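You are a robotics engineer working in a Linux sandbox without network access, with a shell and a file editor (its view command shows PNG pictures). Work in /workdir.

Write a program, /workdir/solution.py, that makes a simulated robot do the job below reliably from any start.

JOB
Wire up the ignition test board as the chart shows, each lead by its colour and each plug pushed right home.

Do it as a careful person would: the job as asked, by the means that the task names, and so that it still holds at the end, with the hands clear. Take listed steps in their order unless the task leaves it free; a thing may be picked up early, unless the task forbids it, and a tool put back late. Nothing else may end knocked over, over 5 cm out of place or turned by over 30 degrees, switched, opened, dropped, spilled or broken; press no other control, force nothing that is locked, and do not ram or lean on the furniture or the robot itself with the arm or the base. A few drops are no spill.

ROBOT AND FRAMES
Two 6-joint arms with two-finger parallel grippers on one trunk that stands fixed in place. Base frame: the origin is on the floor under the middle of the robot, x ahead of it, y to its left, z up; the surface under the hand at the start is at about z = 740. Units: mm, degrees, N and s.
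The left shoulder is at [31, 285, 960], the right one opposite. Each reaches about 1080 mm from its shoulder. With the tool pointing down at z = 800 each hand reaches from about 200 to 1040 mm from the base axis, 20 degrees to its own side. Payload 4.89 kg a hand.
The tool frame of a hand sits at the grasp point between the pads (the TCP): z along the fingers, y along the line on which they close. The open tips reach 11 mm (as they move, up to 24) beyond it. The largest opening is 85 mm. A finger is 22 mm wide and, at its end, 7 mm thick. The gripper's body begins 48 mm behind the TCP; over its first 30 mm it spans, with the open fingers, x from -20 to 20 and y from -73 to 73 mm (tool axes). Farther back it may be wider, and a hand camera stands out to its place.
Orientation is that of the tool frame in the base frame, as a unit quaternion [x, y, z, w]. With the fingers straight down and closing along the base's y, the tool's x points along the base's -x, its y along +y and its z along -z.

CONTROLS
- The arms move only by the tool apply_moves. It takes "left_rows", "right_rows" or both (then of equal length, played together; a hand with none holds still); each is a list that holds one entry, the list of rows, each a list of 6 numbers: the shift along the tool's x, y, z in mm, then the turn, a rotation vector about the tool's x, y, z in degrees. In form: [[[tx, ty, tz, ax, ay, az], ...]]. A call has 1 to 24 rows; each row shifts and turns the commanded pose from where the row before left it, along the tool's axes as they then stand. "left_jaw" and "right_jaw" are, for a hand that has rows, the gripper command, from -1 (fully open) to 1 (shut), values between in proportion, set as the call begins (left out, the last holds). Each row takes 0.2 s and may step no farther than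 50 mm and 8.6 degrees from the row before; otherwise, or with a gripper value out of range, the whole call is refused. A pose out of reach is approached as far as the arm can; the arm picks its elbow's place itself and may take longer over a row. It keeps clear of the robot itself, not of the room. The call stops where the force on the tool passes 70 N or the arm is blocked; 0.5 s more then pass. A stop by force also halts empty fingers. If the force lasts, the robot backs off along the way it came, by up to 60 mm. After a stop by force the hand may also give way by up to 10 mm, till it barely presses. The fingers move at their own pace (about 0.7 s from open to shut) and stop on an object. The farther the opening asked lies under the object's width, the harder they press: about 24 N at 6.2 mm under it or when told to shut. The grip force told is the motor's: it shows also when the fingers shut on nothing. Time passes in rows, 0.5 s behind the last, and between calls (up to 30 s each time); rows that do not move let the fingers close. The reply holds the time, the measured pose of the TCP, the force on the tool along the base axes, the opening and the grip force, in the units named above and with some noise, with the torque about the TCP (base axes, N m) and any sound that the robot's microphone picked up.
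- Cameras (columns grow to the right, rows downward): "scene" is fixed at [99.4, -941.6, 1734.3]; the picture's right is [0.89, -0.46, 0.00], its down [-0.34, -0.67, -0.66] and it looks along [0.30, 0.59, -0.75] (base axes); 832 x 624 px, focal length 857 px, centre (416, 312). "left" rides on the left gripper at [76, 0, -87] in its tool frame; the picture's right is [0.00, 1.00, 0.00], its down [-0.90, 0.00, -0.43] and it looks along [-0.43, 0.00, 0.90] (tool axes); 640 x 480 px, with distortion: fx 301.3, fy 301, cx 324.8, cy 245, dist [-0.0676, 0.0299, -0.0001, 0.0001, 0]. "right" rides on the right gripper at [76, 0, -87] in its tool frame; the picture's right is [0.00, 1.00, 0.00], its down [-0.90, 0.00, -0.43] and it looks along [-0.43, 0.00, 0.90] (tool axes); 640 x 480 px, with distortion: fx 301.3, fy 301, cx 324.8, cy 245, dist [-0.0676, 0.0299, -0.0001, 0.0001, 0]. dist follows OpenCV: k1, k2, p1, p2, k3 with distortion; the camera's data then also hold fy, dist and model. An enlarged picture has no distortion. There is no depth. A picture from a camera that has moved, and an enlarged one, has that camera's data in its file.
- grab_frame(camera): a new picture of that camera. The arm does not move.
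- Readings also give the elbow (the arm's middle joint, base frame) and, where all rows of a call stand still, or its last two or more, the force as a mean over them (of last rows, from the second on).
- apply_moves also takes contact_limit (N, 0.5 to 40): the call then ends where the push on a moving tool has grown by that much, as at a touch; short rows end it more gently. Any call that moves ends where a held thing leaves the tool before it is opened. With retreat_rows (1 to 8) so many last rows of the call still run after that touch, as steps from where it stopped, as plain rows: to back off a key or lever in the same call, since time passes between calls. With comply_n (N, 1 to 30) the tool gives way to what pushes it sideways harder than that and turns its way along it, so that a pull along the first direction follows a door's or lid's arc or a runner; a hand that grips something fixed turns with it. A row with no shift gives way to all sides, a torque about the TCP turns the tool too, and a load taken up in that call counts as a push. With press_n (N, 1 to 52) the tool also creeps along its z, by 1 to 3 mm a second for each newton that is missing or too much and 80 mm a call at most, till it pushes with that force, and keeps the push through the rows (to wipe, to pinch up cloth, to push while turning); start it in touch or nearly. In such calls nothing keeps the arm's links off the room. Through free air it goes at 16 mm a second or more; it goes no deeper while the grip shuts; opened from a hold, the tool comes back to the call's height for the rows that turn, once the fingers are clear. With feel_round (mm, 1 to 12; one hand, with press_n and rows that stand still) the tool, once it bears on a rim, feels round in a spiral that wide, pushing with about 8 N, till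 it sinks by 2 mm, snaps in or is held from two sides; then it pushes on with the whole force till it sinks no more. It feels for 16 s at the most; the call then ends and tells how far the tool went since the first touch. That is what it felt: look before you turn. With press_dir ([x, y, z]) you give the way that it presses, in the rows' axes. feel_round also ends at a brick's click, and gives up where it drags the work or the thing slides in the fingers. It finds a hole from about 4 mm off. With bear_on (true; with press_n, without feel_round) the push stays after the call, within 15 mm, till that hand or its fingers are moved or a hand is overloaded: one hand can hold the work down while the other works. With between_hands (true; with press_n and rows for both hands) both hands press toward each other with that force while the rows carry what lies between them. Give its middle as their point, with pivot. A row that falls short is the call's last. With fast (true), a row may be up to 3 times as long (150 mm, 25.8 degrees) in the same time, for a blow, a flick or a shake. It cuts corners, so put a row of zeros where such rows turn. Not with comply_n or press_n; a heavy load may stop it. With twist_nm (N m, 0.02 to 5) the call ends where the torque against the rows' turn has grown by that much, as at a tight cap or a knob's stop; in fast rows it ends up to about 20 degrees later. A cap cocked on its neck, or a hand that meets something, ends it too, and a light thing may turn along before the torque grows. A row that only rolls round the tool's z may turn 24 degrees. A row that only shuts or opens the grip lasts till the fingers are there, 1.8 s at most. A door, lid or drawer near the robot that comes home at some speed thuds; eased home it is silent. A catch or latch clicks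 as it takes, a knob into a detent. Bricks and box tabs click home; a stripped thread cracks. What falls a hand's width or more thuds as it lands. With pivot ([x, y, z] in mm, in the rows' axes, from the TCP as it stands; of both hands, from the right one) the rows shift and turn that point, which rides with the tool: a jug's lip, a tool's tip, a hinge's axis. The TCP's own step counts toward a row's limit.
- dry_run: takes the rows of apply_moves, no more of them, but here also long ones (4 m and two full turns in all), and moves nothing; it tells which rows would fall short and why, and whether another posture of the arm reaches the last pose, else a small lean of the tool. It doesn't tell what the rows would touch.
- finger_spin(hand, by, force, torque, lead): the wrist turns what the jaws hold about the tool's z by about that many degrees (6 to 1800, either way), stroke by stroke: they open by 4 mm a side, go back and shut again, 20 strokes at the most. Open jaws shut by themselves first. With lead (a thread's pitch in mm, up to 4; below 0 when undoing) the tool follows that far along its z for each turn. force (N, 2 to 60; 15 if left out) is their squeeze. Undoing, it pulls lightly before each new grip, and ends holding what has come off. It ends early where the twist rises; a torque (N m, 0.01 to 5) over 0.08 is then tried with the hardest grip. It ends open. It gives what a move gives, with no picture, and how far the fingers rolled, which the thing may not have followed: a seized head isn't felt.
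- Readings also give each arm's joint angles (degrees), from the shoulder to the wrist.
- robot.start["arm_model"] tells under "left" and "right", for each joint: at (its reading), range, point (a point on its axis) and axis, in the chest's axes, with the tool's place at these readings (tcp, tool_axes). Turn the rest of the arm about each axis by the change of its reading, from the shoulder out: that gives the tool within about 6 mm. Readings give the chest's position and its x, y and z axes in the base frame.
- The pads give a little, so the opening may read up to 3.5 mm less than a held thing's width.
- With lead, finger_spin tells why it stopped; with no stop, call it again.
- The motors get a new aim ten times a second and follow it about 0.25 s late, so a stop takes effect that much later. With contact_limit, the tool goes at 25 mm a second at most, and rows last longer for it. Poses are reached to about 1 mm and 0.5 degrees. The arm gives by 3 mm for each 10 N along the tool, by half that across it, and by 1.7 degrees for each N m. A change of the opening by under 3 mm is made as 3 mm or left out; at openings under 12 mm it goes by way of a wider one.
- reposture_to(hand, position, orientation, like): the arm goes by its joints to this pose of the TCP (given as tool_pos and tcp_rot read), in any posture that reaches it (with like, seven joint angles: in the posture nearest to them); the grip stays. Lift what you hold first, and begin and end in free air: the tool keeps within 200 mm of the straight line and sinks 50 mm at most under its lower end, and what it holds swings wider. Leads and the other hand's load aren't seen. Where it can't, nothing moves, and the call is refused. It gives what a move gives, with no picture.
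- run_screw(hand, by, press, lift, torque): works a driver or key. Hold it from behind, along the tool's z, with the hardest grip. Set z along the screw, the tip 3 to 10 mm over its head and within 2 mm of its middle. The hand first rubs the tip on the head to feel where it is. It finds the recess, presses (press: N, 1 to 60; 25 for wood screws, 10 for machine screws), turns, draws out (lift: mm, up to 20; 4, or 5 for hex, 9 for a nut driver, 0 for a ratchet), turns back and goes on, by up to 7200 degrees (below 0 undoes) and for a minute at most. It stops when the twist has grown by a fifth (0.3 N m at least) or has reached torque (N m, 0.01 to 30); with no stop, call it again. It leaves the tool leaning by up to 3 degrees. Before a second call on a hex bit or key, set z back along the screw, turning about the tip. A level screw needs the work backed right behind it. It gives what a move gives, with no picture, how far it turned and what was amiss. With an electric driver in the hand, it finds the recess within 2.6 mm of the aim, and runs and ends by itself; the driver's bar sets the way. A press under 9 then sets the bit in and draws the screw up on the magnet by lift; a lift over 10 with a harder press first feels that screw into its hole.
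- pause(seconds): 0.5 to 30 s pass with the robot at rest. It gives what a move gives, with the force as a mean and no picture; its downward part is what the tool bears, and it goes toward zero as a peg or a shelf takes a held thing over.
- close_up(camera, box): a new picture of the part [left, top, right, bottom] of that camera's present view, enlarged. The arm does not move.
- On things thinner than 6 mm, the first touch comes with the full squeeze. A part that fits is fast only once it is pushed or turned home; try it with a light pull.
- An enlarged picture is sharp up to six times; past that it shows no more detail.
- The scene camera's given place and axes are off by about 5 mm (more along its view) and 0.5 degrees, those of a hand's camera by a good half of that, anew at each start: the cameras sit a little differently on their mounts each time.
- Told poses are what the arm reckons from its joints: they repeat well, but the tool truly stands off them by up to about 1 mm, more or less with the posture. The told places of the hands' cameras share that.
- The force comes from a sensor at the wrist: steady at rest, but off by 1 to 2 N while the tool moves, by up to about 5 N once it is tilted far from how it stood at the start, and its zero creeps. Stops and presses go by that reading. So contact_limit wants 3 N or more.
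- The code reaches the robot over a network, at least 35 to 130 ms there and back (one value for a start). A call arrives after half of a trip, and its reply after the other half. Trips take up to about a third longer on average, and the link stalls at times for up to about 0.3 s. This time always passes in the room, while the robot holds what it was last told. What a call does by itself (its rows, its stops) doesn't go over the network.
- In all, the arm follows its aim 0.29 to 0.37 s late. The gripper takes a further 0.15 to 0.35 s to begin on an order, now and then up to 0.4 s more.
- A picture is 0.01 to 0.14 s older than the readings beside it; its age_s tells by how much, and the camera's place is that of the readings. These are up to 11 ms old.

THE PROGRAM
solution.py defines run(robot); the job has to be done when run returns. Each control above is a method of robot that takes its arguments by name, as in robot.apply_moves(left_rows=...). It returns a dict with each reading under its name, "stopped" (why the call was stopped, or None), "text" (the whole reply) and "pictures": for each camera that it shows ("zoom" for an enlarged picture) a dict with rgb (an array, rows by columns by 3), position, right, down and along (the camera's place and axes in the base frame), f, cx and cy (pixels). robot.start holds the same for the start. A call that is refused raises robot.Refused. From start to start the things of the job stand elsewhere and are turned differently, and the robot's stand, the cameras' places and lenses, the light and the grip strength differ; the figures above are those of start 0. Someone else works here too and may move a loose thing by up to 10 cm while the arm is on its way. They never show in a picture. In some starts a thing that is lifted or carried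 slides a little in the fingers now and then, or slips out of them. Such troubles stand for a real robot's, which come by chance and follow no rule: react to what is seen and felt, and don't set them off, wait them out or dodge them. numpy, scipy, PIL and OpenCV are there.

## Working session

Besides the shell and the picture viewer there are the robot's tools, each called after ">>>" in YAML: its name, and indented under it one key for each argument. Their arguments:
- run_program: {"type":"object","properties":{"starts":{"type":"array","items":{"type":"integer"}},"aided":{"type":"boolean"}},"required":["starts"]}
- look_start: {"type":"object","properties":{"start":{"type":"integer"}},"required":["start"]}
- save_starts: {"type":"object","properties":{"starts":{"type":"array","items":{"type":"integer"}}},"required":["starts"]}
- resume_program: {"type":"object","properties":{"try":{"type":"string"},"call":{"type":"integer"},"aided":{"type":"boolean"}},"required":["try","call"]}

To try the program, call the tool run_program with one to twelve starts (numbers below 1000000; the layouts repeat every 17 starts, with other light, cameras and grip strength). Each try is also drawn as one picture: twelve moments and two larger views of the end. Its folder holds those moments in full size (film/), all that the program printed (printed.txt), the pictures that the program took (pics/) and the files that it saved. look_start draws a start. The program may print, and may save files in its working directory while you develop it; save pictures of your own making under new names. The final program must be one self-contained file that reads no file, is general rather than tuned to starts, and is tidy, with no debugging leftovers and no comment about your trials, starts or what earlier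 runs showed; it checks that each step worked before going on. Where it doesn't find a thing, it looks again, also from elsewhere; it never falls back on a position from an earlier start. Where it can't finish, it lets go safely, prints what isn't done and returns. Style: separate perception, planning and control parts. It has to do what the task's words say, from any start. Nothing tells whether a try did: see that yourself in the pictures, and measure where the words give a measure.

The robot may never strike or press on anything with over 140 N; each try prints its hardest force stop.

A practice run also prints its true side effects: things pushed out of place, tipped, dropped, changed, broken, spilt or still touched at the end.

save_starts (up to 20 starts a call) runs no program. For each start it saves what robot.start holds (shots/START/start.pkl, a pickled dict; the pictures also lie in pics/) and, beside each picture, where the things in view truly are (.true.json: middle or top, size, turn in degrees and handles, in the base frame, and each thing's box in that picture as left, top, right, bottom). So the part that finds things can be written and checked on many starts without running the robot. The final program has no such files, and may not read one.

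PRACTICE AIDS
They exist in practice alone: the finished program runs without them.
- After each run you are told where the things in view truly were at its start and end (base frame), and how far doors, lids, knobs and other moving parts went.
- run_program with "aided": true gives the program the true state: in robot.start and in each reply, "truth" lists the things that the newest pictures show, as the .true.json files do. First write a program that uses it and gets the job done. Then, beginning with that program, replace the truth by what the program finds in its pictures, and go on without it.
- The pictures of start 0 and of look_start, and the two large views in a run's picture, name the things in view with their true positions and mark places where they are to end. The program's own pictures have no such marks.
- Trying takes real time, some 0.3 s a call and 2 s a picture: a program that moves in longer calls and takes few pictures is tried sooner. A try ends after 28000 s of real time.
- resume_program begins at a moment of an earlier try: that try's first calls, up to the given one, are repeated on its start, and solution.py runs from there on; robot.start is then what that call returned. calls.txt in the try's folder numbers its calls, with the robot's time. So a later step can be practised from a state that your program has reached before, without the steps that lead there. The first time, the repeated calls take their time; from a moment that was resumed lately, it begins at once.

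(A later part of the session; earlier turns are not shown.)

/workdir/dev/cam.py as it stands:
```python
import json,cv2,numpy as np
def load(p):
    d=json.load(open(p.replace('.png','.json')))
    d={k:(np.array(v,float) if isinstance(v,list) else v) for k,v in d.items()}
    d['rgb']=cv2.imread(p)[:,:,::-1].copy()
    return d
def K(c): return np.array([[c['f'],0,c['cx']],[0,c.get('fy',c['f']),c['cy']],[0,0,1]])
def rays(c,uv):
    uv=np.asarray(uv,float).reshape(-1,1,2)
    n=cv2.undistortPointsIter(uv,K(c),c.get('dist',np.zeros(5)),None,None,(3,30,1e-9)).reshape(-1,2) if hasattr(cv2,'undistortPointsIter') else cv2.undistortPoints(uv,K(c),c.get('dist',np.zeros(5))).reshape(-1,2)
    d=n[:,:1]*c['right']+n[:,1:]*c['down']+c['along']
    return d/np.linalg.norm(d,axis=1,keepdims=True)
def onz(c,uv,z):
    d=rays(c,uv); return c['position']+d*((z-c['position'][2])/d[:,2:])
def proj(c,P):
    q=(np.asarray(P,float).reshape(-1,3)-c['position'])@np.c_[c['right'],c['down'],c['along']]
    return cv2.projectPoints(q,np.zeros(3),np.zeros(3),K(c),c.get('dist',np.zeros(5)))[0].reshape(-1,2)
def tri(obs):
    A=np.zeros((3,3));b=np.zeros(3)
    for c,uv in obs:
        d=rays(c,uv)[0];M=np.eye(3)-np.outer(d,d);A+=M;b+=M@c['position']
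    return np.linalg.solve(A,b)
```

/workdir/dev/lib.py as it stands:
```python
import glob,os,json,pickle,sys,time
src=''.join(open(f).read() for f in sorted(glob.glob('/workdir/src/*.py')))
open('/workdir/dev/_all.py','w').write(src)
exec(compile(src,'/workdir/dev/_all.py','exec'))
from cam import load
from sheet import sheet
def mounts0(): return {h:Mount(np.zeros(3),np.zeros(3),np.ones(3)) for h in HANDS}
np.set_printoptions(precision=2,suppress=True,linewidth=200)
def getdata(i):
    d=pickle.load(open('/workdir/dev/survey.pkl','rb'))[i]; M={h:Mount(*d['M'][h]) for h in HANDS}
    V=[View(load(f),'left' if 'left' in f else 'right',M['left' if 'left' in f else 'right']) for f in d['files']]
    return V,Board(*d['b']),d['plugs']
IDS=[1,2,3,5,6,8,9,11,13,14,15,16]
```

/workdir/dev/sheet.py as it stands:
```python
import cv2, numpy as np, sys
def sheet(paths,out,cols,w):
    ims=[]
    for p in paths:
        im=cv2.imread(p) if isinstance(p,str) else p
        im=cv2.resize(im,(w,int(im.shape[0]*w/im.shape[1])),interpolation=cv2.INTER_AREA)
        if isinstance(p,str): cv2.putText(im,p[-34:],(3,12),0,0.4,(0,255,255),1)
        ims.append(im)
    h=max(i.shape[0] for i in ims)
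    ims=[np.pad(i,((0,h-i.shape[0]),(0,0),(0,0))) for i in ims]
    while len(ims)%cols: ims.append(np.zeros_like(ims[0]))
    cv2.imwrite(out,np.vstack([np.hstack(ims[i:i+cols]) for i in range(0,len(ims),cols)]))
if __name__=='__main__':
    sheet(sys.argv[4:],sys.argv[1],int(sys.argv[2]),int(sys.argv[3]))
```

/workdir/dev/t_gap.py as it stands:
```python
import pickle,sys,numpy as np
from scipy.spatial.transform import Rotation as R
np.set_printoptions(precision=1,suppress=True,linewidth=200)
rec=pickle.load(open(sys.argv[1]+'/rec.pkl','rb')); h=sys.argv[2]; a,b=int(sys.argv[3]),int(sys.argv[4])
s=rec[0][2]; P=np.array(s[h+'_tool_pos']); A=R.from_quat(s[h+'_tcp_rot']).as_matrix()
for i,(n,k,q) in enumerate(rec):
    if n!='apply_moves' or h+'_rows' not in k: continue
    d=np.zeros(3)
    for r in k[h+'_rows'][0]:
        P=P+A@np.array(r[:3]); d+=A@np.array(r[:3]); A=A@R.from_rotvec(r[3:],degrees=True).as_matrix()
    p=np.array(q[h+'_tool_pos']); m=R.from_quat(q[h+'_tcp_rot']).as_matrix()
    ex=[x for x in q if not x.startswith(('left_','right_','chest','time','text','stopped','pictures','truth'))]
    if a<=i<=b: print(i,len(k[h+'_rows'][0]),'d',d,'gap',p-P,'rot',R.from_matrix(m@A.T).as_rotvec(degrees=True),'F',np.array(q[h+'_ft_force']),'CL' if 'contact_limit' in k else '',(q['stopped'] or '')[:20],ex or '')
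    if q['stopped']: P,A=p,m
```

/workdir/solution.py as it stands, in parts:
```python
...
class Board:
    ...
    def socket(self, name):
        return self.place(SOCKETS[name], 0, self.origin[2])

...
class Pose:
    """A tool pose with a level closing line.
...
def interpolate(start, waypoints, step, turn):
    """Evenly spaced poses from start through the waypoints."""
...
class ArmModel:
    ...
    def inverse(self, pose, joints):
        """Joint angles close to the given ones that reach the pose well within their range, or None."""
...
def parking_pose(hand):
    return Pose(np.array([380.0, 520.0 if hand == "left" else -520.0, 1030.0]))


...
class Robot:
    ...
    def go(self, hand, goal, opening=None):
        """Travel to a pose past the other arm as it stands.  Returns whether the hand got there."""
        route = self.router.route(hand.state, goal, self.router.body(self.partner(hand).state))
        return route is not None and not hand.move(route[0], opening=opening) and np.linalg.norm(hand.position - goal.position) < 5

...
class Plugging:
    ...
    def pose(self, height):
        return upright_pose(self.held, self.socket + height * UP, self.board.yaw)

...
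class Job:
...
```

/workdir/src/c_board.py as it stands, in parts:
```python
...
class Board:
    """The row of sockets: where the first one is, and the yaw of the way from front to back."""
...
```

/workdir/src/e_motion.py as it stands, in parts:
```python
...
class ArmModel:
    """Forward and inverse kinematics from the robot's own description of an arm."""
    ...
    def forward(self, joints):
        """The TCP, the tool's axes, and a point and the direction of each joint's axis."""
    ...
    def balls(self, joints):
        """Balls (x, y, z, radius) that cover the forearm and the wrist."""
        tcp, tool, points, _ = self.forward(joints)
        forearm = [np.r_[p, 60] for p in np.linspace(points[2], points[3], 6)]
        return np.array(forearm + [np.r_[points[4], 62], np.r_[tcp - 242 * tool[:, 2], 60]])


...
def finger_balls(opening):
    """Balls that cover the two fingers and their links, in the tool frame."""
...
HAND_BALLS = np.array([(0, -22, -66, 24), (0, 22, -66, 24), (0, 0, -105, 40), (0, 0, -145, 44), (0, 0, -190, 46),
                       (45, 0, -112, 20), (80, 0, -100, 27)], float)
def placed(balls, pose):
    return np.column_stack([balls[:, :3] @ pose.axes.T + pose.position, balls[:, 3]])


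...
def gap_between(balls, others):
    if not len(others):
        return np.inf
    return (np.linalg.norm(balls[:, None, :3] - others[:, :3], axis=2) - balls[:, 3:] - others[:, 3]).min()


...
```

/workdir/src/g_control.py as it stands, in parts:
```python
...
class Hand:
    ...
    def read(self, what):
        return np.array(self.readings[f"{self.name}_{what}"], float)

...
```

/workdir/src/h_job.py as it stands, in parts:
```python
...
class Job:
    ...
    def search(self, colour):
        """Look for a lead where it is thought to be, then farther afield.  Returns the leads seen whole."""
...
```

```bash
cd /workdir; sed -i "s/,ex or '')/,[x for x in ex if 'reach' in x] or '')/" dev/t_gap.py; python dev/t_gap.py runs/008_start0 right 0 115 | cut -c1-150 | head -64; python dev/t_gap.py runs/008_start0 left 0 440 | grep -B1 -A2 CL | cut -c1-150 | head -30
```

```text
3 5 d [-42.  -16.  -36.9] gap [0.3 0.  0.2] rot [0. 0. 0.] F [-0.2 -0.5 -0.2]   
15 8 d [  49.4   -9.7 -125.2] gap [-0.2  0.4 -0.1] rot [-0.1  0.   0.1] F [-0.8  1.7  0.4]   
17 13 d [  9.4 -59.4  55.8] gap [-0.1 -0.4  0.4] rot [ 0.  -0.1 -0.1] F [-0.5  1.  -0.1]   
19 13 d [-35.3 134.2   0.3] gap [-0.   0.1 -0.2] rot [-0.1  0.2  0.1] F [-0.5 -0.5  0. ]   
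21 6 d [-82.2 -75.   12.4] gap [-0.4  0.  -0.3] rot [-0.1  0.1  0.2] F [-0.1  0.4 -0.1]   
23 6 d [ 82.2 -75.  -12.4] gap [-0.   0.1  0.2] rot [-0.1 -0.   0. ] F [-0.2 -0.2 -0.7]   
25 5 d [ 1.4 82.   0. ] gap [-0.1  0.   0.6] rot [-0.2 -0.   0.1] F [ 0.9  0.4 -0.9]   
27 6 d [-82.2 -75.   12.4] gap [-0.1  0.   0.5] rot [-0.   0.   0.2] F [0.2 0.4 0.2]   
29 6 d [ 82.2 -75.  -12.4] gap [ 0.  -0.3  0.1] rot [0.  0.1 0.1] F [ 0.6  0.3 -1. ]   
32 18 d [-125.5  -62.9 -135.4] gap [-0.7  0.   0.5] rot [-0.1 -0.1  0.2] F [ 2.1  0.1 -0.1]   
34 4 d [ -1.    0.5 -44.4] gap [-0.3  0.1  0.3] rot [-0.1 -0.1 -0.1] F [ 2.6 -0.3 -0.7]   
36 2 d [ 0.1  0.  -7.9] gap [-0.6 -0.2  0.4] rot [-0.2 -0.1 -0. ] F [ 2.4  0.6 -0.5]   
37 8 d [  0.   0. -10.] gap [0.6 0.2 1.4] rot [-0.2 -0.1 -0. ] F [ 1.8 -0.2 -0.1] CL stopped in row 8 (ri 
39 1 d [-0.6 -0.3  0.7] gap [ 0.2 -0.5  0.4] rot [-0.2 -0.1 -0.1] F [ 2.1 -0.5 -1. ]   
40 1 d [0. 0. 0.] gap [ 0.1 -0.4  0.3] rot [-0.2 -0.1 -0.1] F [ 2.5 -0.9 -0.8]   
41 24 d [147.5 185.6  78.7] gap [-0.6  0.1  1. ] rot [-0.2  0.1 -0.1] F [-1.   1.7  0.3]   
42 3 d [36.7  0.2 -2.7] gap [-0.7 -0.3  0.6] rot [-0.2  0.1 -0.1] F [-1.8  2.6  1. ]   
43 2 d [0. 0. 0.] gap [-0.8 -0.3  0.6] rot [-0.2  0.1 -0.1] F [-1.4  2.4  0.6]   
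44 2 d [ 0.8  0.3 -0.6] gap [-0.3 -0.5  0.2] rot [-0.2  0.1 -0.1] F [-0.7  2.   0.8]   
45 2 d [-0.5  0.2  0.3] gap [-0.6 -0.2  0.8] rot [-0.2  0.1 -0.1] F [-1.   2.   0.7]   
49 3 d [ -1.8  -0.7 -13.9] gap [-0.9 -0.2  0.6] rot [ 0.1 -0.1 -0.1] F [-0.9  2.   1. ]   
50 2 d [ 0.9  0.2 -0.6] gap [-0.5 -0.5  0.1] rot [ 0.1 -0.1 -0.1] F [-0.5  1.8  0. ]   
51 2 d [-0.4  0.3  0.4] gap [ 0.3 -0.3 -0.1] rot [ 0.1 -0.1 -0.1] F [-0.4  1.6 -0.5]   
54 2 d [-0.4 -0.3 -0.3] gap [-0.5 -0.1  0.4] rot [ 0.1 -0.1 -0.1] F [-0.7  1.   1. ]   
55 2 d [ 0.5  0.1 -0.4] gap [ 0.1 -0.8  0.8] rot [ 0.1 -0.1 -0.1] F [-0.1  1.4  0.5]   
56 2 d [-0.6  0.6 -0.3] gap [ 0.1 -0.1  0. ] rot [ 0.1 -0.1 -0.1] F [0.3 1.7 0.4]   
59 2 d [ 0.1 -0.9  1.3] gap [-0.3 -0.1 -0.2] rot [ 0.1 -0.2 -0.1] F [-0.2  1.6  0.7]   
60 2 d [0.3 0.1 0.2] gap [-0.7 -0.2  0.7] rot [ 0.1 -0.2 -0.1] F [-0.7  1.8  0.6]   
61 2 d [ 0.4  0.1 -0.8] gap [-0.3 -0.7  0.5] rot [ 0.1 -0.2 -0.1] F [-0.7  1.5  1.1]   
64 2 d [-0.8 -0.3  0.6] gap [-0.4 -0.2 -0.1] rot [ 0.1 -0.1 -0.1] F [-0.5  2.1  0.8]   
65 2 d [0.4 0.2 0.1] gap [-0.7 -0.5 -0.2] rot [ 0.1 -0.1 -0.1] F [-0.5  2.4  1.5]   
66 2 d [0.4 0.2 0.1] gap [-0.3 -0.9  0.5] rot [ 0.1 -0.1 -0.1] F [-0.7  1.8  0.9]   
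69 4 d [-0.4  0.5 -2.7] gap [-0.4 -0.   0.2] rot [ 0.1 -0.1 -0.1] F [-1.1  1.2  0.5]   
70 7 d [ 0.  0. -8.] gap [-0.4 -0.6  2.8] rot [ 0.1 -0.3 -0.2] F [-2.1  1.   7.3]   
71 6 d [-0.   0.  -7.5] gap [-0.8 -0.7  6.4] rot [ 0.1 -1.  -0.2] F [-1.5  0.8 15. ]   
72 4 d [-0.   0.  -2.5] gap [-0.6 -0.6  4.7] rot [ 0.2 -0.7 -0. ] F [-1.5  1.1 13.5]   
73 2 d [ 0.  -0.   4.2] gap [-0.3 -0.6  0.6] rot [ 0.2 -0.2 -0. ] F [0.7 2.  4.2]   
74 1 d [0. 0. 0.] gap [-0.4 -0.9 -0.1] rot [ 0.2 -0.2 -0. ] F [0.1 2.2 1. ]   
75 5 d [-39.6  -0.2  38.2] gap [-0.9 -0.6  0. ] rot [ 0.2 -0.2 -0. ] F [0.1 2.9 0.9]   
79 7 d [-50.4  -0.2 120.9] gap [-0.2 -0.3  0.2] rot [ 0.2 -0.2 -0. ] F [0.  2.  0.3]   
80 11 d [ 32.9 126.8  -9.1] gap [-0.  -0.6 -0.5] rot [ 0.1 -0.2 -0.1] F [-0.5  0.5 -1.2]   
82 6 d [-82.2 -75.   12.4] gap [-0.9 -0.6 -0.6] rot [ 0.  -0.2 -0.1] F [0.5 1.2 0.2]   
84 6 d [ 82.2 -75.  -12.4] gap [-0.5 -0.5 -0. ] rot [-0. -0.  0.] F [ 0.2  0.1 -1.5]   
86 10 d [ -64.8  143.4 -131.6] gap [-0.7 -0.6 -0.2] rot [ 0.   0.2 -0.2] F [ 1.1 -0.6 -1.2]   
88 4 d [ -0.3   0.4 -44.4] gap [-0.2 -0.6 -0.1] rot [ 0.2 -0.  -0.1] F [ 0.9 -0.3 -1.2]   
90 2 d [-0.6 -0.2 -7.7] gap [-0.7 -0.7 -0.5] rot [-0.   0.2 -0.2] F [ 0.7  0.1 -1.8]   
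91 8 d [ -0.   0. -10.] gap [-0.6 -1.   0.1] rot [-0.1  0.1 -0.2] F [ 0.3 -0.9 -0.9] CL  
93 1 d [-0.   0.2  0.1] gap [-0.6 -1.2 -0. ] rot [-0.1  0.3 -0.3] F [ 0.7 -0.6 -1. ]   
94 1 d [0. 0. 0.] gap [-0.6 -1.1  0.1] rot [-0.1  0.3 -0.3] F [ 0.9 -1.  -1.1]   
95 22 d [ 127.4 -226.    73.3] gap [-0.6 -0.7  0.2] rot [0.  0.1 0. ] F [-1.   1.8  1.1]   
96 2 d [0. 0. 0.] gap [-0.6 -0.7  0.2] rot [0.  0.1 0. ] F [-1.1  1.6  0.7]   
97 2 d [ 0.6  0.7 -0.2] gap [ 0.1 -0.9  0.2] rot [ 0.1  0.1 -0.1] F [-1.5  1.6  0.9]   
98 2 d [-0.8  0.1  0. ] gap [-0.2 -0.8 -0.1] rot [ 0.1  0.1 -0.1] F [-1.   1.7  0.9]   
102 3 d [ -1.8  -1.3 -13.6] gap [-0.1 -0.9  0.1] rot [ 0.1  0.  -0.1] F [-0.5  2.   0.5]   
103 2 d [ 0.1  0.9 -0.1] gap [-0.3 -1.  -0.7] rot [ 0.1  0.  -0.1] F [-0.1  2.5  1.1]   
104 2 d [0.1 0.1 0.8] gap [-0.3 -1.4 -0.4] rot [ 0.1  0.1 -0.1] F [0.  2.1 0.7]   
107 4 d [ 0.1  0.4 -2.3] gap [-0.4 -1.8  0. ] rot [ 0.1  0.  -0.1] F [0.1 1.8 1. ]   
108 7 d [ 0.  0. -8.] gap [-0.3 -1.2  2.1] rot [ 0.  -0.3  0. ] F [-0.8  1.7  6.2]   
109 6 d [-0.   0.  -7.5] gap [-0.6 -1.5  5.7] rot [ 0.  -0.9  0. ] F [-1.9  1.  15.3]   
110 4 d [ 0.   0.  -2.5] gap [-0.4 -1.4  4.3] rot [-0.2 -0.5 -0.1] F [-1.2 -0.8 11.6]   
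111 2 d [-0.  -0.   3.8] gap [-0.2 -1.5  0.6] rot [ 0.1 -0.2  0.1] F [0.4 1.2 3.7]   
112 1 d [0. 0. 0.] gap [-0.1 -1.3 -0.5] rot [ 0.1 -0.2  0.1] F [-0.5  1.1  1.3]   
113 5 d [-39.3  -0.2  38.4] gap [-0.1 -1.1 -0.1] rot [ 0.1 -0.2  0.1] F [-0.5  2.   0.5]   
155 2 d [-0.  -0.  -7.9] gap [2.  1.1 1.1] rot [-0.4 -0.1  0.5] F [-1.  -0.6 -0.1]   
156 8 d [ -0.  -0. -10.] gap [1.5 1.  1.7] rot [-0.5 -0.1  0.3] F [-1.6 -0.8  1.1] CL  
158 1 d [ 0.2 -0.2  1.7] gap [1.4 1.2 1.4] rot [-0.  -0.2  0. ] F [-1.3 -0.4 -0.3]   
159 1 d [0. 0. 0.] gap [1.3 1.2 1.7] rot [-0.  -0.2  0.1] F [-1.1 -0.6 -0.5]   
--
189 11 d [-60.6   1.3 -42.5] gap [1.2 1.6 1.9] rot [-0.2  0.2  0.4] F [ 0.  -1.  -2.8]   
190 10 d [ -0.  -0. -45.] gap [1.4 1.6 1.1] rot [-0.2  0.2  0.4] F [-0.1 -0.5 -2.6] CL  
191 1 d [0. 0. 0.] gap [1.4 1.6 1.1] rot [-0.2  0.2 -0.1] F [-0.3 -0.5 -2.9]   
192 9 d [  0.    0.  195.6] gap [1.1 1.8 1. ] rot [-0.2  0.  -0.2] F [-0.5 -0.5 -3.6]   
--
201 3 d [ -0.  -0. -46.] gap [1.2 1.8 1.1] rot [-0.2  0.1  0.1] F [-0.3 -0.5  0. ]   
202 9 d [ -0.  -0. -16.] gap [1.2 1.7 3.6] rot [-0.3  0.2  0.1] F [-0.1 -0.1  1.7] CL stopped in row 9 (le 
203 1 d [0. 0. 0.] gap [-0.1 -0.1  0.1] rot [ 0.2 -0.1  0.1] F [-0.1 -0.7  0.2]   
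204 23 d [-77.2 -72.5   9.1] gap [-0.4 -0.4 -0.4] rot [ 0.1 -0.2  0. ] F [-0.2  0.   0.4]   
205 5 d [ -0.   0. -10.] gap [-0.3 -0.6 -0.1] rot [ 0.1 -0.2 -0.1] F [-0.2 -0.1  0.1] CL  
206 1 d [0. 0. 0.] gap [-0.3 -0.6 -0.1] rot [ 0.1 -0.2 -0.1] F [-0.1 -0.1  0.3]   
207 9 d [  0.   -0.  203.9] gap [-0.6 -0.2 -0.1] rot [ 0.1 -0.2 -0.1] F [-0.2 -0.4  0.1]   
--
219 2 d [ 0.5 -0.2 -7.9] gap [-0.  -0.3 -0.2] rot [-0.3 -0.2  0.1] F [-0.8 -0.6  0.2]   
220 8 d [  0.   0. -10.] gap [-0.1 -0.4  1.4] rot [-0.2 -0.2  0.2] F [-0.5 -0.6  0.5] CL stopped in row 8 (le 
222 1 d [0.3 0.5 0.7] gap [0.1 0.4 0.6] rot [-0.3 -0.2  0.1] F [-0.3 -0.5 -0.3]   
223 1 d [0. 0. 0.] gap [0.1 0.3 0.6] rot [-0.1  0.2  0.2] F [-0.8 -0.7  0.4]   
--
253 11 d [-63.7  -0.3 -43.5] gap [ 0.3 -0.7  0.1] rot [0.1 0.  0.1] F [-0.3 -1.  -2.9]   
254 10 d [ -0.  -0. -45.] gap [ 0.1 -0.4 -0.4] rot [0.1 0.  0.1] F [-0.9 -1.  -2.7] CL  
255 1 d [0. 0. 0.] gap [ 0.1 -0.4 -0.4] rot [0.1 0.  0.1] F [-0.7 -1.  -2.4]   
256 9 d [  0.    0.  196.4] gap [ 0.2 -0.3 -0.7] rot [ 0.1 -0.1  0.1] F [-0.1 -1.1 -3. ]   
--
276 3 d [ -0.  -0. -46.] gap [-0.1  0.1 -0.6] rot [ 0.2 -0.  -0.1] F [-0.3 -0.2  0.9]   
277 9 d [ -0.  -0. -16.] gap [-0.  -0.1  2.3] rot [ 0.2 -0.  -0.1] F [-0.1 -0.2  1.9] CL stopped in row 9 (le 
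```

```bash
cd /workdir; python - <<'E'
import sys; sys.path.insert(0,'dev')
from lib import *
for i in IDS:
    V,b,P=getdata(i); print(i,b.origin,round(b.yaw,1),b.socket('BATTERY PLUS'))
E
cat src/*.py > solution.py; cat >> solution.py <<'E'
def run(robot):
    import pickle
    job=Job(robot); h=job.robot.hands['right']; l=job.robot.hands['left']
    job.robot.go(l,parking_pose('left'))
    rng=np.random.default_rng(0); out=[]
    while len(out)<330:
        goal=Pose(np.array([rng.uniform(250,560),rng.uniform(-480,150),rng.uniform(760,1000)]),rng.choice([rng.uniform(-20,20),rng.uniform(-180,180)]),0)
        goal=replace(goal,pitch=rng.uniform(20,60) if abs(goal.yaw)<=20 else rng.uniform(-55,45))
        j=h.state.joints; poses=interpolate(h.pose,[goal],30,8); js=[]
        for p in poses:
            j=h.model.inverse(p,j)
            if j is None: break
            js.append(j)
        if j is None or j[2]<138 or len(poses)>24: continue
        rows=[]; P,A=h.pose.position,h.pose.axes
        for p in poses:
            rows.append([float(x) for x in np.r_[(p.position-P)@A,Rotation.from_matrix(A.T@p.axes).as_rotvec(degrees=True)]]); P,A=p.position,p.axes
        r=robot.dry_run(right_rows=[rows])
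        out.append(([(p.position,p.yaw,p.pitch) for p in poses],js,r['text']))
    pickle.dump((out,robot.start['arm_model'],robot.start['chest position']),open('probe.pkl','wb'))
E
```

```text
Traceback (most recent call last):
  File "<stdin>", line 4, in <module>
  File "/workdir/dev/lib.py", line 11, in getdata
    V=[View(load(f),'left' if 'left' in f else 'right',M['left' if 'left' in f else 'right']) for f in d['files']]
            ~~~~^^^
  File "/workdir/dev/cam.py", line 3, in load
    d=json.load(open(p.replace('.png','.json')))
                ~~~~^^^^^^^^^^^^^^^^^^^^^^^^^^^
FileNotFoundError: [Errno 2] No such file or directory: '../runs/006_start1/pics/000_left.json'
```

>>> run_program:
  starts: [0]
  aided: true

```text
start 0: the program ran to its end; ended at 31 s after 331 calls; force stops 0; side effects: none; picture: runs/009_start0/film.png
truly, at the start (base frame, mm): yellow lead middle [470.0, 137.0, 742.0]; yellow plug middle [470.0, 297.0, 746.0], turned 180.0 degrees; yellow plug middle [469.0, -23.0, 746.0], turned 180.0 degrees; black lead middle [412.0, 112.0, 742.0]; black plug middle [420.0, 271.0, 746.0], turned 177.0 degrees; black plug middle [404.0, -48.0, 746.0], turned 177.0 degrees; blue lead middle [359.0, 59.0, 742.0]; blue plug middle [379.0, 218.0, 746.0], turned 173.0 degrees; blue plug middle [340.0, -99.0, 746.0], turned 173.0 degrees; green lead middle [447.0, -297.0, 742.0]; green plug middle [466.0, -138.0, 746.0], turned 173.0 degrees; green plug middle [428.0, -456.0, 746.0], turned 173.0 degrees; red lead middle [396.0, -298.0, 742.0]; red plug middle [416.0, -139.0, 746.0], turned 173.0 degrees; red plug middle [375.0, -456.0, 746.0], turned 173.0 degrees; wiring chart middle [818.0, -119.0, 873.0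], turned -94.0 degrees
truly, at the end (base frame, mm): yellow lead middle [470.0, 137.0, 742.0]; yellow plug middle [470.0, 297.0, 746.0], turned 180.0 degrees; yellow plug middle [469.0, -23.0, 746.0], turned 180.0 degrees; black lead middle [412.0, 112.0, 742.0]; black plug middle [420.0, 271.0, 746.0], turned 177.0 degrees; black plug middle [404.0, -48.0, 746.0], turned 177.0 degrees; blue lead middle [359.0, 59.0, 742.0]; blue plug middle [379.0, 218.0, 746.0], turned 173.0 degrees; blue plug middle [340.0, -99.0, 746.0], turned 173.0 degrees; green lead middle [447.0, -297.0, 742.0]; green plug middle [466.0, -138.0, 746.0], turned 173.0 degrees; green plug middle [428.0, -456.0, 746.0], turned 173.0 degrees; red lead middle [396.0, -298.0, 742.0]; red plug middle [416.0, -139.0, 746.0], turned 173.0 degrees; red plug middle [375.0, -456.0, 746.0], turned 173.0 degrees; scrap tray middle [545.0, 625.0, 754.0], turned -90.0 degrees
```

```bash
cd /workdir/dev; python - <<'E'
from lib import *
import re
d=pickle.load(open('survey.pkl','rb'))
for i in IDS:
    b=Board(*d[i]['b']); print(i,b.origin[:2],round(b.yaw,1),b.socket('BATTERY PLUS')[:2])
out,am,ch=pickle.load(open('../runs/009_start0/probe.pkl','rb'))
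print(Counter(re.sub(r'[-\d.]+','#',t)[:200] for _,_,t in out).most_common(8))
m=ArmModel(am['right'],np.array(ch)); print(m.points,m.limits)
ok=[];bad=[]
for poses,js,t in out:
    f=re.search(r'row (\d+)',t)
    if f: k=int(f.group(1))-1; bad.append((js[k],poses[k])); ok+=list(zip(js[:k],poses))
    else: ok+=list(zip(js,poses))
print(len(ok),len(bad)); print('ok max elbow',np.sort([j[2] for j,p in ok])[-10:]); 
for j,p in sorted(bad,key=lambda b:b[0][2])[:25]: print(j.round(),p[0].round(),round(p[1]),round(p[2]))
E
```

```text
1 [482.51 300.69] -0.1 [ 481.54 -304.31]
2 [480.18 300.12] 0.1 [ 481.51 -304.88]
3 [480.02 300.41] 0.2 [ 482.37 -304.59]
5 [482.23 300.14] -0.2 [ 479.96 -304.86]
6 [482.05 299.39] -0.1 [ 480.78 -305.6 ]
8 [480.33 300.76] 0.2 [ 482.19 -304.23]
9 [529.96 199.19] 0.1 [ 531.34 -405.81]
11 [479.78 299.77] 0.2 [ 481.47 -305.23]
13 [483.02 300.18] -0.4 [ 479.27 -304.81]
14 [480.01 300.21] 0.1 [ 481.27 -304.78]
15 [480.25 300.26] 0.1 [ 481.65 -304.74]
16 [579.36 249.1 ] 0.2 [ 581.92 -355.89]
[('every row is in reach', 293), ("right hand would fall short: row # (row #: the arm would meet the robot's body; short by # mm and # degrees; no clear posture reaches the last pose from here; it does with the tool turned by [#, #, #]", 25), ("right hand would fall short: row #, # (row #: the arm would meet the robot's body; short by # mm and # degrees; no clear posture reaches the last pose from here; it does with the tool turned by [#, #,", 7), ("right hand would fall short: row #, #, # (row #: the arm would meet the robot's body; short by # mm and # degrees; no clear posture reaches the last pose from here; it does with the tool turned by [#,", 3), ("right hand would fall short: row #, #, # (row #: the arm would meet the robot's body; short by # mm and # degrees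; no clear posture reaches the last pose from here)", 1), ("right hand would fall short: row #, # (row #: the arm would meet the robot's body; short by # mm and # degrees; no clear posture reaches the last pose from here)", 1)]
[[  60.  -419.9  960.2]
 [  36.4 -283.9  960.2]
 [  66.3 -411.7 1385.1]
 [ 445.2 -346.  1309.2]
 [ 423.5 -220.9 1309.2]
 [ 522.  -203.8 1209.2]] [[-170.  170.]
 [ -95.  112.]
 [   2.  164.]
 [ -66.  273.]
 [-170.  170.]
 [-175.  175.]]
3595 37
ok max elbow [159.3  159.35 159.36 159.38 159.48 159.49 159.51 159.57 159.89 159.91]
[-58. -29. 136.  71.  78.  16.] [ 274. -416.  967.] -77 -38
[-79. -48. 142.  66.  63.  41.] [ 312. -436.  983.] -127 -38
[ 61.  45. 142. 224. 131.  42.] [294. -48. 782.] 5 52
[ -47.  -58.  143.   74.   57. -110.] [ 316. -302.  998.] 60 35
[ 60.  37. 144. 214. 129.  44.] [294. -51. 804.] 4 50
[-74. -37. 146.  69.  59.  32.] [ 324. -404.  947.] -117 -49
[ 52.  60. 147. 259. 125.  24.] [ 314. -103.  781.] 10 59
[-38. -55. 148.  96.  64.  98.] [ 330. -328.  973.] -135 -26
[ 62.  42. 150. 235. 122.  30.] [252. -51. 812.] 19 52
[-53. -34. 150.  86.  58.  42.] [ 326. -336.  911.] -103 -43
[  8.  61. 151. 270. 108.  11.] [ 460. -300.  794.] -12 60
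[-42. -55. 153. 110.  85. -21.] [ 304. -434.  936.] -21 13
[-55. -62. 153. 115.  60. -49.] [ 379. -429.  998.] 1 38
[ 16.  59. 154. 261.  67. 161.] [363. -97. 774.] -135 -51
[-45. -81. 155.  94.  77. -32.] [ 285. -381.  948.] -11 23
[-70. -55. 155.  93.  56.  77.] [ 350. -434.  924.] -149 -34
[ -47.  -50.  155.  103.   82. -104.] [ 282. -410.  889.] 57 9
[-18. -75. 157. 107.  76. -26.] [ 281. -292.  959.] 11 29
[-46. -57. 157. 128.  74. -27.] [ 360. -442.  961.] -15 31
[-52. -84. 158. 109.  71. -26.] [ 331. -418.  979.] -20 39
[-67. -52. 159. 112.  46. -82.] [ 399. -444.  945.] 18 44
[ 35. -38. 159. 159. 126.  37.] [ 286. -269.  996.] -14 50
[-19. -40. 159. 139.  82. -21.] [ 345. -343.  901.] 3 21
[-21. -78. 160. 111.  70. -31.] [ 296. -279.  955.] 15 35
[-24. -25. 160. 160.  80. -20.] [ 396. -378.  894.] -2 27
```

```bash
cd /workdir/dev; cat > t_self.py <<'E'
from lib import *
import re
out,am,ch=pickle.load(open('../runs/009_start0/probe.pkl','rb'))
m=ArmModel(am['right'],np.array(ch))
ok=[];bad=[]
for poses,js,t in out:
    f=re.search(r'row (\d+)',t)
    if f: k=int(f.group(1))-1; bad.append((js[k],poses[k])); ok+=list(zip(js[:k],poses))
    else: ok+=list(zip(js,poses))
def seg(p,a,b):
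    t=np.clip((p-a)@(b-a)/((b-a)@(b-a)),0,1); return np.linalg.norm(p-a-t*(b-a))
def feat(j):
    tcp,tool,P,ax=m.forward(j)
    # upper arm runs between the shoulder housing and the elbow housing
    a=P[1]+ax[1]*((P[2]-P[1])@ax[1])
    pts=[P[3],P[4],tcp-242*tool[:,2],tcp-150*tool[:,2],tcp-60*tool[:,2],tcp+tool@[80,0,-100]]
    return [j[2]]+[seg(p,a,P[2]) for p in pts]+[seg(p,P[0]*[0,0,1]+[31,-100,0],P[0]*[0,0,1]+[31,-330,0]) for p in pts]+[min(np.hypot(*p[:2]) for p in pts)]
O=np.array([feat(j) for j,p in ok]); B=np.array([feat(j) for j,p in bad])
print('ok min',O.min(0).round(),'max elbow',O[:,0].max())
for b,(j,p) in sorted(zip(B.tolist(),bad),key=lambda x:x[0][0])[:22]: print(np.round(b).astype(int),p[0].round(),round(p[1]),round(p[2]))
# the insertion poses on the near board
for pitch in (38,45,52):
  for y in (-300,-200,-160,-70,-30,60,135):
    row=[]
    for back in (0,40,55,90):
        goal=Pose(np.array([480-back-5,y,800.+(back*.7)]),0,pitch); j=m.rest.copy()
        for p in interpolate(Pose(m.tcp),[goal],20,5):
            j=m.inverse(p,j) if j is not None else None
        row.append(None if j is None else round(j[2]))
    print(pitch,y,row,end=' | ')
  print()
E
python t_self.py
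```

```text
ok min [ 98. 135. 185. 202. 232. 212. 164. 118.   7.  74. 107. 175. 110.  69.] max elbow 159.91041008684513
[136 272 301 339 274 225 238 366 383 410 340 284 290 496] [ 274. -416.  967.] -77 -38
[142 244 275 296 253 238 284 310 342 364 321 300 336 498] [ 312. -436.  983.] -127 -38
[142 240 271 284 330 391 393 169  95  85 173 262 229 122] [294. -48. 782.] 5 52
[143 234 266 298 266 263 204 284 297 333 294 281 248 394] [ 316. -302.  998.] 60 35
[144 232 264 294 340 399 391 157  65  87 165 251 207 127] [294. -51. 804.] 4 50
[146 218 252 272 239 239 268 296 326 348 310 296 319 527] [ 324. -404.  947.] -117 -49
[147 211 246 216 256 314 335 194 141  97 187 276 253 178] [ 314. -103.  781.] 10 59
[148 209 244 298 267 265 334 259 268 329 296 289 347 384] [ 330. -328.  973.] -135 -26
[150 196 234 241 293 359 350 136  68  41 123 211 180 134] [252. -51. 812.] 19 52
[150 194 232 268 245 254 278 271 289 332 297 289 303 474] [ 326. -336.  911.] -103 -43
[151 192 230 191 241 303 319 238 215 230 316 402 357 333] [ 460. -300.  794.] -12 60
[153 179 219 283 241 230 156 230 243 318 285 281 199 393] [ 304. -434.  936.] -21 13
[153 176 217 284 272 290 202 219 242 321 317 338 255 398] [ 379. -429.  998.] 1 38
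[154 169 212 190 275 360 313 206 173 203 266 334 318 300] [363. -97. 774.] -135 -51
[155 168 210 251 210 205 132 185 201 267 237 240 154 321] [ 285. -381.  948.] -11 23
[155 166 209 248 236 257 306 221 256 312 300 315 354 457] [ 350. -434.  924.] -149 -34
[155 166 209 260 219 212 182 223 240 306 270 261 256 415] [ 282. -410.  889.] 57 9
[157 156 201 255 224 228 150 184 174 250 221 227 141 296] [ 281. -292.  959.] 11 29
[157 151 198 270 255 271 184 201 218 304 299 321 232 389] [ 360. -442.  961.] -15 31
[158 146 193 247 226 240 161 160 185 264 258 283 194 332] [ 331. -418.  979.] -20 39
[159 142 191 246 257 296 221 200 236 309 319 352 290 450] [ 399. -444.  945.] 18 44
[159 138 188 270 249 254 210 161 131 206 196 223 137 247] [ 286. -269.  996.] -14 50
38 -300 [155, 161, None, None] | 38 -200 [146, 151, 153, 156] | 38 -160 [142, 147, 148, 151] | 38 -70 [132, 136, 137, 139] | 38 -30 [127, 131, 132, 134] | 38 60 [114, 118, 119, 121] | 38 135 [103, 106, 107, 109] | 
45 -300 [156, None, None, None] | 45 -200 [147, 152, 154, 158] | 45 -160 [143, 148, 150, 153] | 45 -70 [132, 137, 138, 141] | 45 -30 [128, 132, 133, 135] | 45 60 [115, 119, 120, 122] | 45 135 [104, 107, 108, 110] | 
52 -300 [155, None, None, None] | 52 -200 [147, 152, 154, 159] | 52 -160 [142, 148, 150, 153] | 52 -70 [132, 137, 138, 141] | 52 -30 [127, 131, 133, 135] | 52 60 [115, 119, 120, 122] | 52 135 [103, 107, 108, 110] | 
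```

```bash
cd /workdir/dev; python - <<'E'
exec(open('t_self.py').read().split('def feat')[0])
print(ArmModel(am['left'],np.array(ch)).points)
def feat(j):
    tcp,tool,P,ax=m.forward(j)
    b=P[2]-ax[1]*((P[2]-P[1])@ax[1])
    pts=[P[4],tcp-242*tool[:,2],tcp-150*tool[:,2],tcp-60*tool[:,2],tcp+tool@[80,0,-100]]
    return [j[2]]+[seg(p,P[1],b) for p in pts]+[seg(p,P[0],P[0]-[0,0,200]) for p in pts]+[min(np.hypot(*p[:2]) for p in pts), P[4][2]]
O=np.array([feat(j) for j,p in ok]); B=np.array([feat(j) for j,p in bad])
print('ok min',O.min(0).round(),'max elbow',O[:,0].max())
for b,(j,p) in sorted(zip(B.tolist(),bad),key=lambda x:x[0][0])[:25]: print(np.round(b).astype(int),p[0].round(),round(p[1]),round(p[2]))
E
```

```text
[[  60.   420.1  960.2]
 [  31.2  285.1  960.2]
 [ 176.   388.2 1367.9]
 [ 540.8  310.3 1247.4]
 [ 514.3  186.1 1247.4]
 [ 612.   165.2 1147.4]]
ok min [ 98. 135. 157. 189. 161. 104. 198. 258. 235. 212. 169.  69. 831.] max elbow 159.91041008684513
[ 136  272  314  233  158  166  336  346  279  230  252  496 1217] [ 274. -416.  967.] -77 -38
[ 142  244  268  192  137  187  302  300  258  244  295  511 1220] [ 312. -436.  983.] -127 -38
[142 240 255 330 410 390 284 357 379 412 376 122 871] [294. -48. 782.] 5 52
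[ 143  234  269  203  163  146  291  301  270  269  208  394 1217] [ 316. -302.  998.] 60 35
[144 232 266 338 416 386 284 360 381 412 376 127 907] [294. -51. 804.] 4 50
[ 146  218  240  169  130  165  274  275  244  246  278  527 1171] [ 324. -404.  947.] -117 -49
[147 211 174 251 331 332 231 284 320 369 321 178 825] [ 314. -103.  781.] 10 59
[ 148  209  270  211  182  247  265  302  272  270  340  384 1185] [ 330. -328.  973.] -135 -26
[150 196 205 287 372 343 243 307 340 383 335 134 893] [252. -51. 812.] 19 52
[ 150  194  237  176  152  173  250  272  250  260  285  474 1138] [ 326. -336.  911.] -103 -43
[151 192 143 222 300 305 212 256 311 373 313 333 832] [ 460. -300.  794.] -12 60
[ 153  179  253  200  181  113  236  286  245  234  161  393 1150] [ 304. -434.  936.] -21 13
[ 153  176  254  214  210  140  233  287  277  296  207  398 1150] [ 379. -429.  998.] 1 38
[154 169 141 225 309 247 200 254 326 396 415 300 852] [363. -97. 774.] -135 -51
[ 155  168  217  151  125   63  226  255  215  211  138  321 1137] [ 285. -381.  948.] -11 23
[ 155  166  213  161  153  199  225  252  241  263  312  457 1136] [ 350. -434.  924.] -149 -34
[ 155  166  227  168  148  178  224  264  223  217  184  415 1132] [ 282. -410.  889.] 57 9
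[ 157  156  221  169  157   81  216  258  229  234  156  296 1127] [ 281. -292.  959.] 11 29
[ 157  151  238  206  211  131  212  274  259  275  189  389 1122] [ 360. -442.  961.] -15 31
[ 158  146  212  164  160   77  207  250  231  246  167  332 1112] [ 331. -418.  979.] -20 39
[ 159  142  211  182  196  148  204  250  262  302  226  450 1109] [ 399. -444.  945.] 18 44
[ 159  138  238  245  276  199  201  279  251  255  213  247 1091] [ 286. -269.  996.] -14 50
[ 159  138  232  210  224  142  201  269  256  274  189  358 1093] [ 345. -343.  901.] 3 21
[ 160  136  203  158  161   79  199  243  227  246  163  296 1105] [ 296. -279.  955.] 15 35
[ 160  135  235  238  267  183  199  277  281  312  224  395 1069] [ 396. -378.  894.] -2 27
```

```bash
cd /workdir/dev; python - <<'E'
exec(open('t_self.py').read().split('def feat')[0])
def feat(j,p):
    tcp,tool,P,ax=m.forward(j); pose=Pose(*p)
    b=P[2]-ax[1]*((P[2]-P[1])@ax[1])
    up=np.c_[np.linspace(P[1],b,15),np.zeros(15)]
    hand=placed(HAND_BALLS,pose); fing=placed(finger_balls(85),pose); wrist=m.balls(j)[-2:]
    return [j[2],gap_between(wrist,up),gap_between(hand,up),gap_between(fing,up),gap_between(hand,up[:1]),gap_between(fing,up[:1]),np.hypot(*wrist[:,:2].T).min()]
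O=np.array([feat(j,p) for j,p in ok if j[2]>125]); B=np.array([feat(j,p) for j,p in bad])
print('ok pct',np.percentile(O,[0,0.2,1,3],axis=0).round())
for b,(j,p) in sorted(zip(B.tolist(),bad),key=lambda x:x[0][0])[:25]: print(np.round(b).astype(int),p[0].round(),round(p[1]),round(p[2]))
E
```

```text
ok pct [[125.  73.  78.  73.  78.  73.  69.]
 [125.  76. 112. 104. 112. 104. 104.]
 [125.  84. 144. 159. 144. 159. 154.]
 [126. 103. 176. 199. 179. 199. 196.]]
[136 211 129  82 129  82 558] [ 274. -416.  967.] -77 -38
[142 182  98  57  98  57 511] [ 312. -436.  983.] -127 -38
[142 178 250 370 316 401 122] [294. -48. 782.] 5 52
[143 172 119 100 119 100 394] [ 316. -302.  998.] 60 35
[144 170 260 371 314 391 127] [294. -51. 804.] 4 50
[146 156  85  44  85  44 539] [ 324. -404.  947.] -117 -49
[147 114 171 314 251 373 178] [ 314. -103.  781.] 10 59
[148 147 142 118 142 118 384] [ 330. -328.  973.] -135 -26
[150 134 205 340 263 368 134] [252. -51. 812.] 19 52
[150 132 106  71 106  71 489] [ 326. -336.  911.] -103 -43
[151  83 142 288 224 369 333] [ 460. -300.  794.] -12 60
[153 118  86 155  86 155 393] [ 304. -434.  936.] -21 13
[153 114 113 179 113 179 398] [ 379. -429.  998.] 1 38
[154  82 142 293 215 346 300] [363. -97. 774.] -135 -51
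[155 106  36 104  36 104 321] [ 285. -381.  948.] -11 23
[155 104 109  89 109  89 457] [ 350. -434.  924.] -149 -34
[155 104 102  70 102  70 415] [ 282. -410.  889.] 57 9
[157  94  55 139  55 139 296] [ 281. -292.  959.] 11 29
[157  89 104 187 104 187 389] [ 360. -442.  961.] -15 31
[158  84  51 147  51 147 332] [ 331. -418.  979.] -20 39
[159  80 121 144 121 144 450] [ 399. -444.  945.] 18 44
[159  76 172 242 172 242 247] [ 286. -269.  996.] -14 50
[159  76 115 200 115 200 358] [ 345. -343.  901.] 3 21
[160  74  52 144  52 144 296] [ 296. -279.  955.] 15 35
[160  73 156 241 156 241 395] [ 396. -378.  894.] -2 27
```

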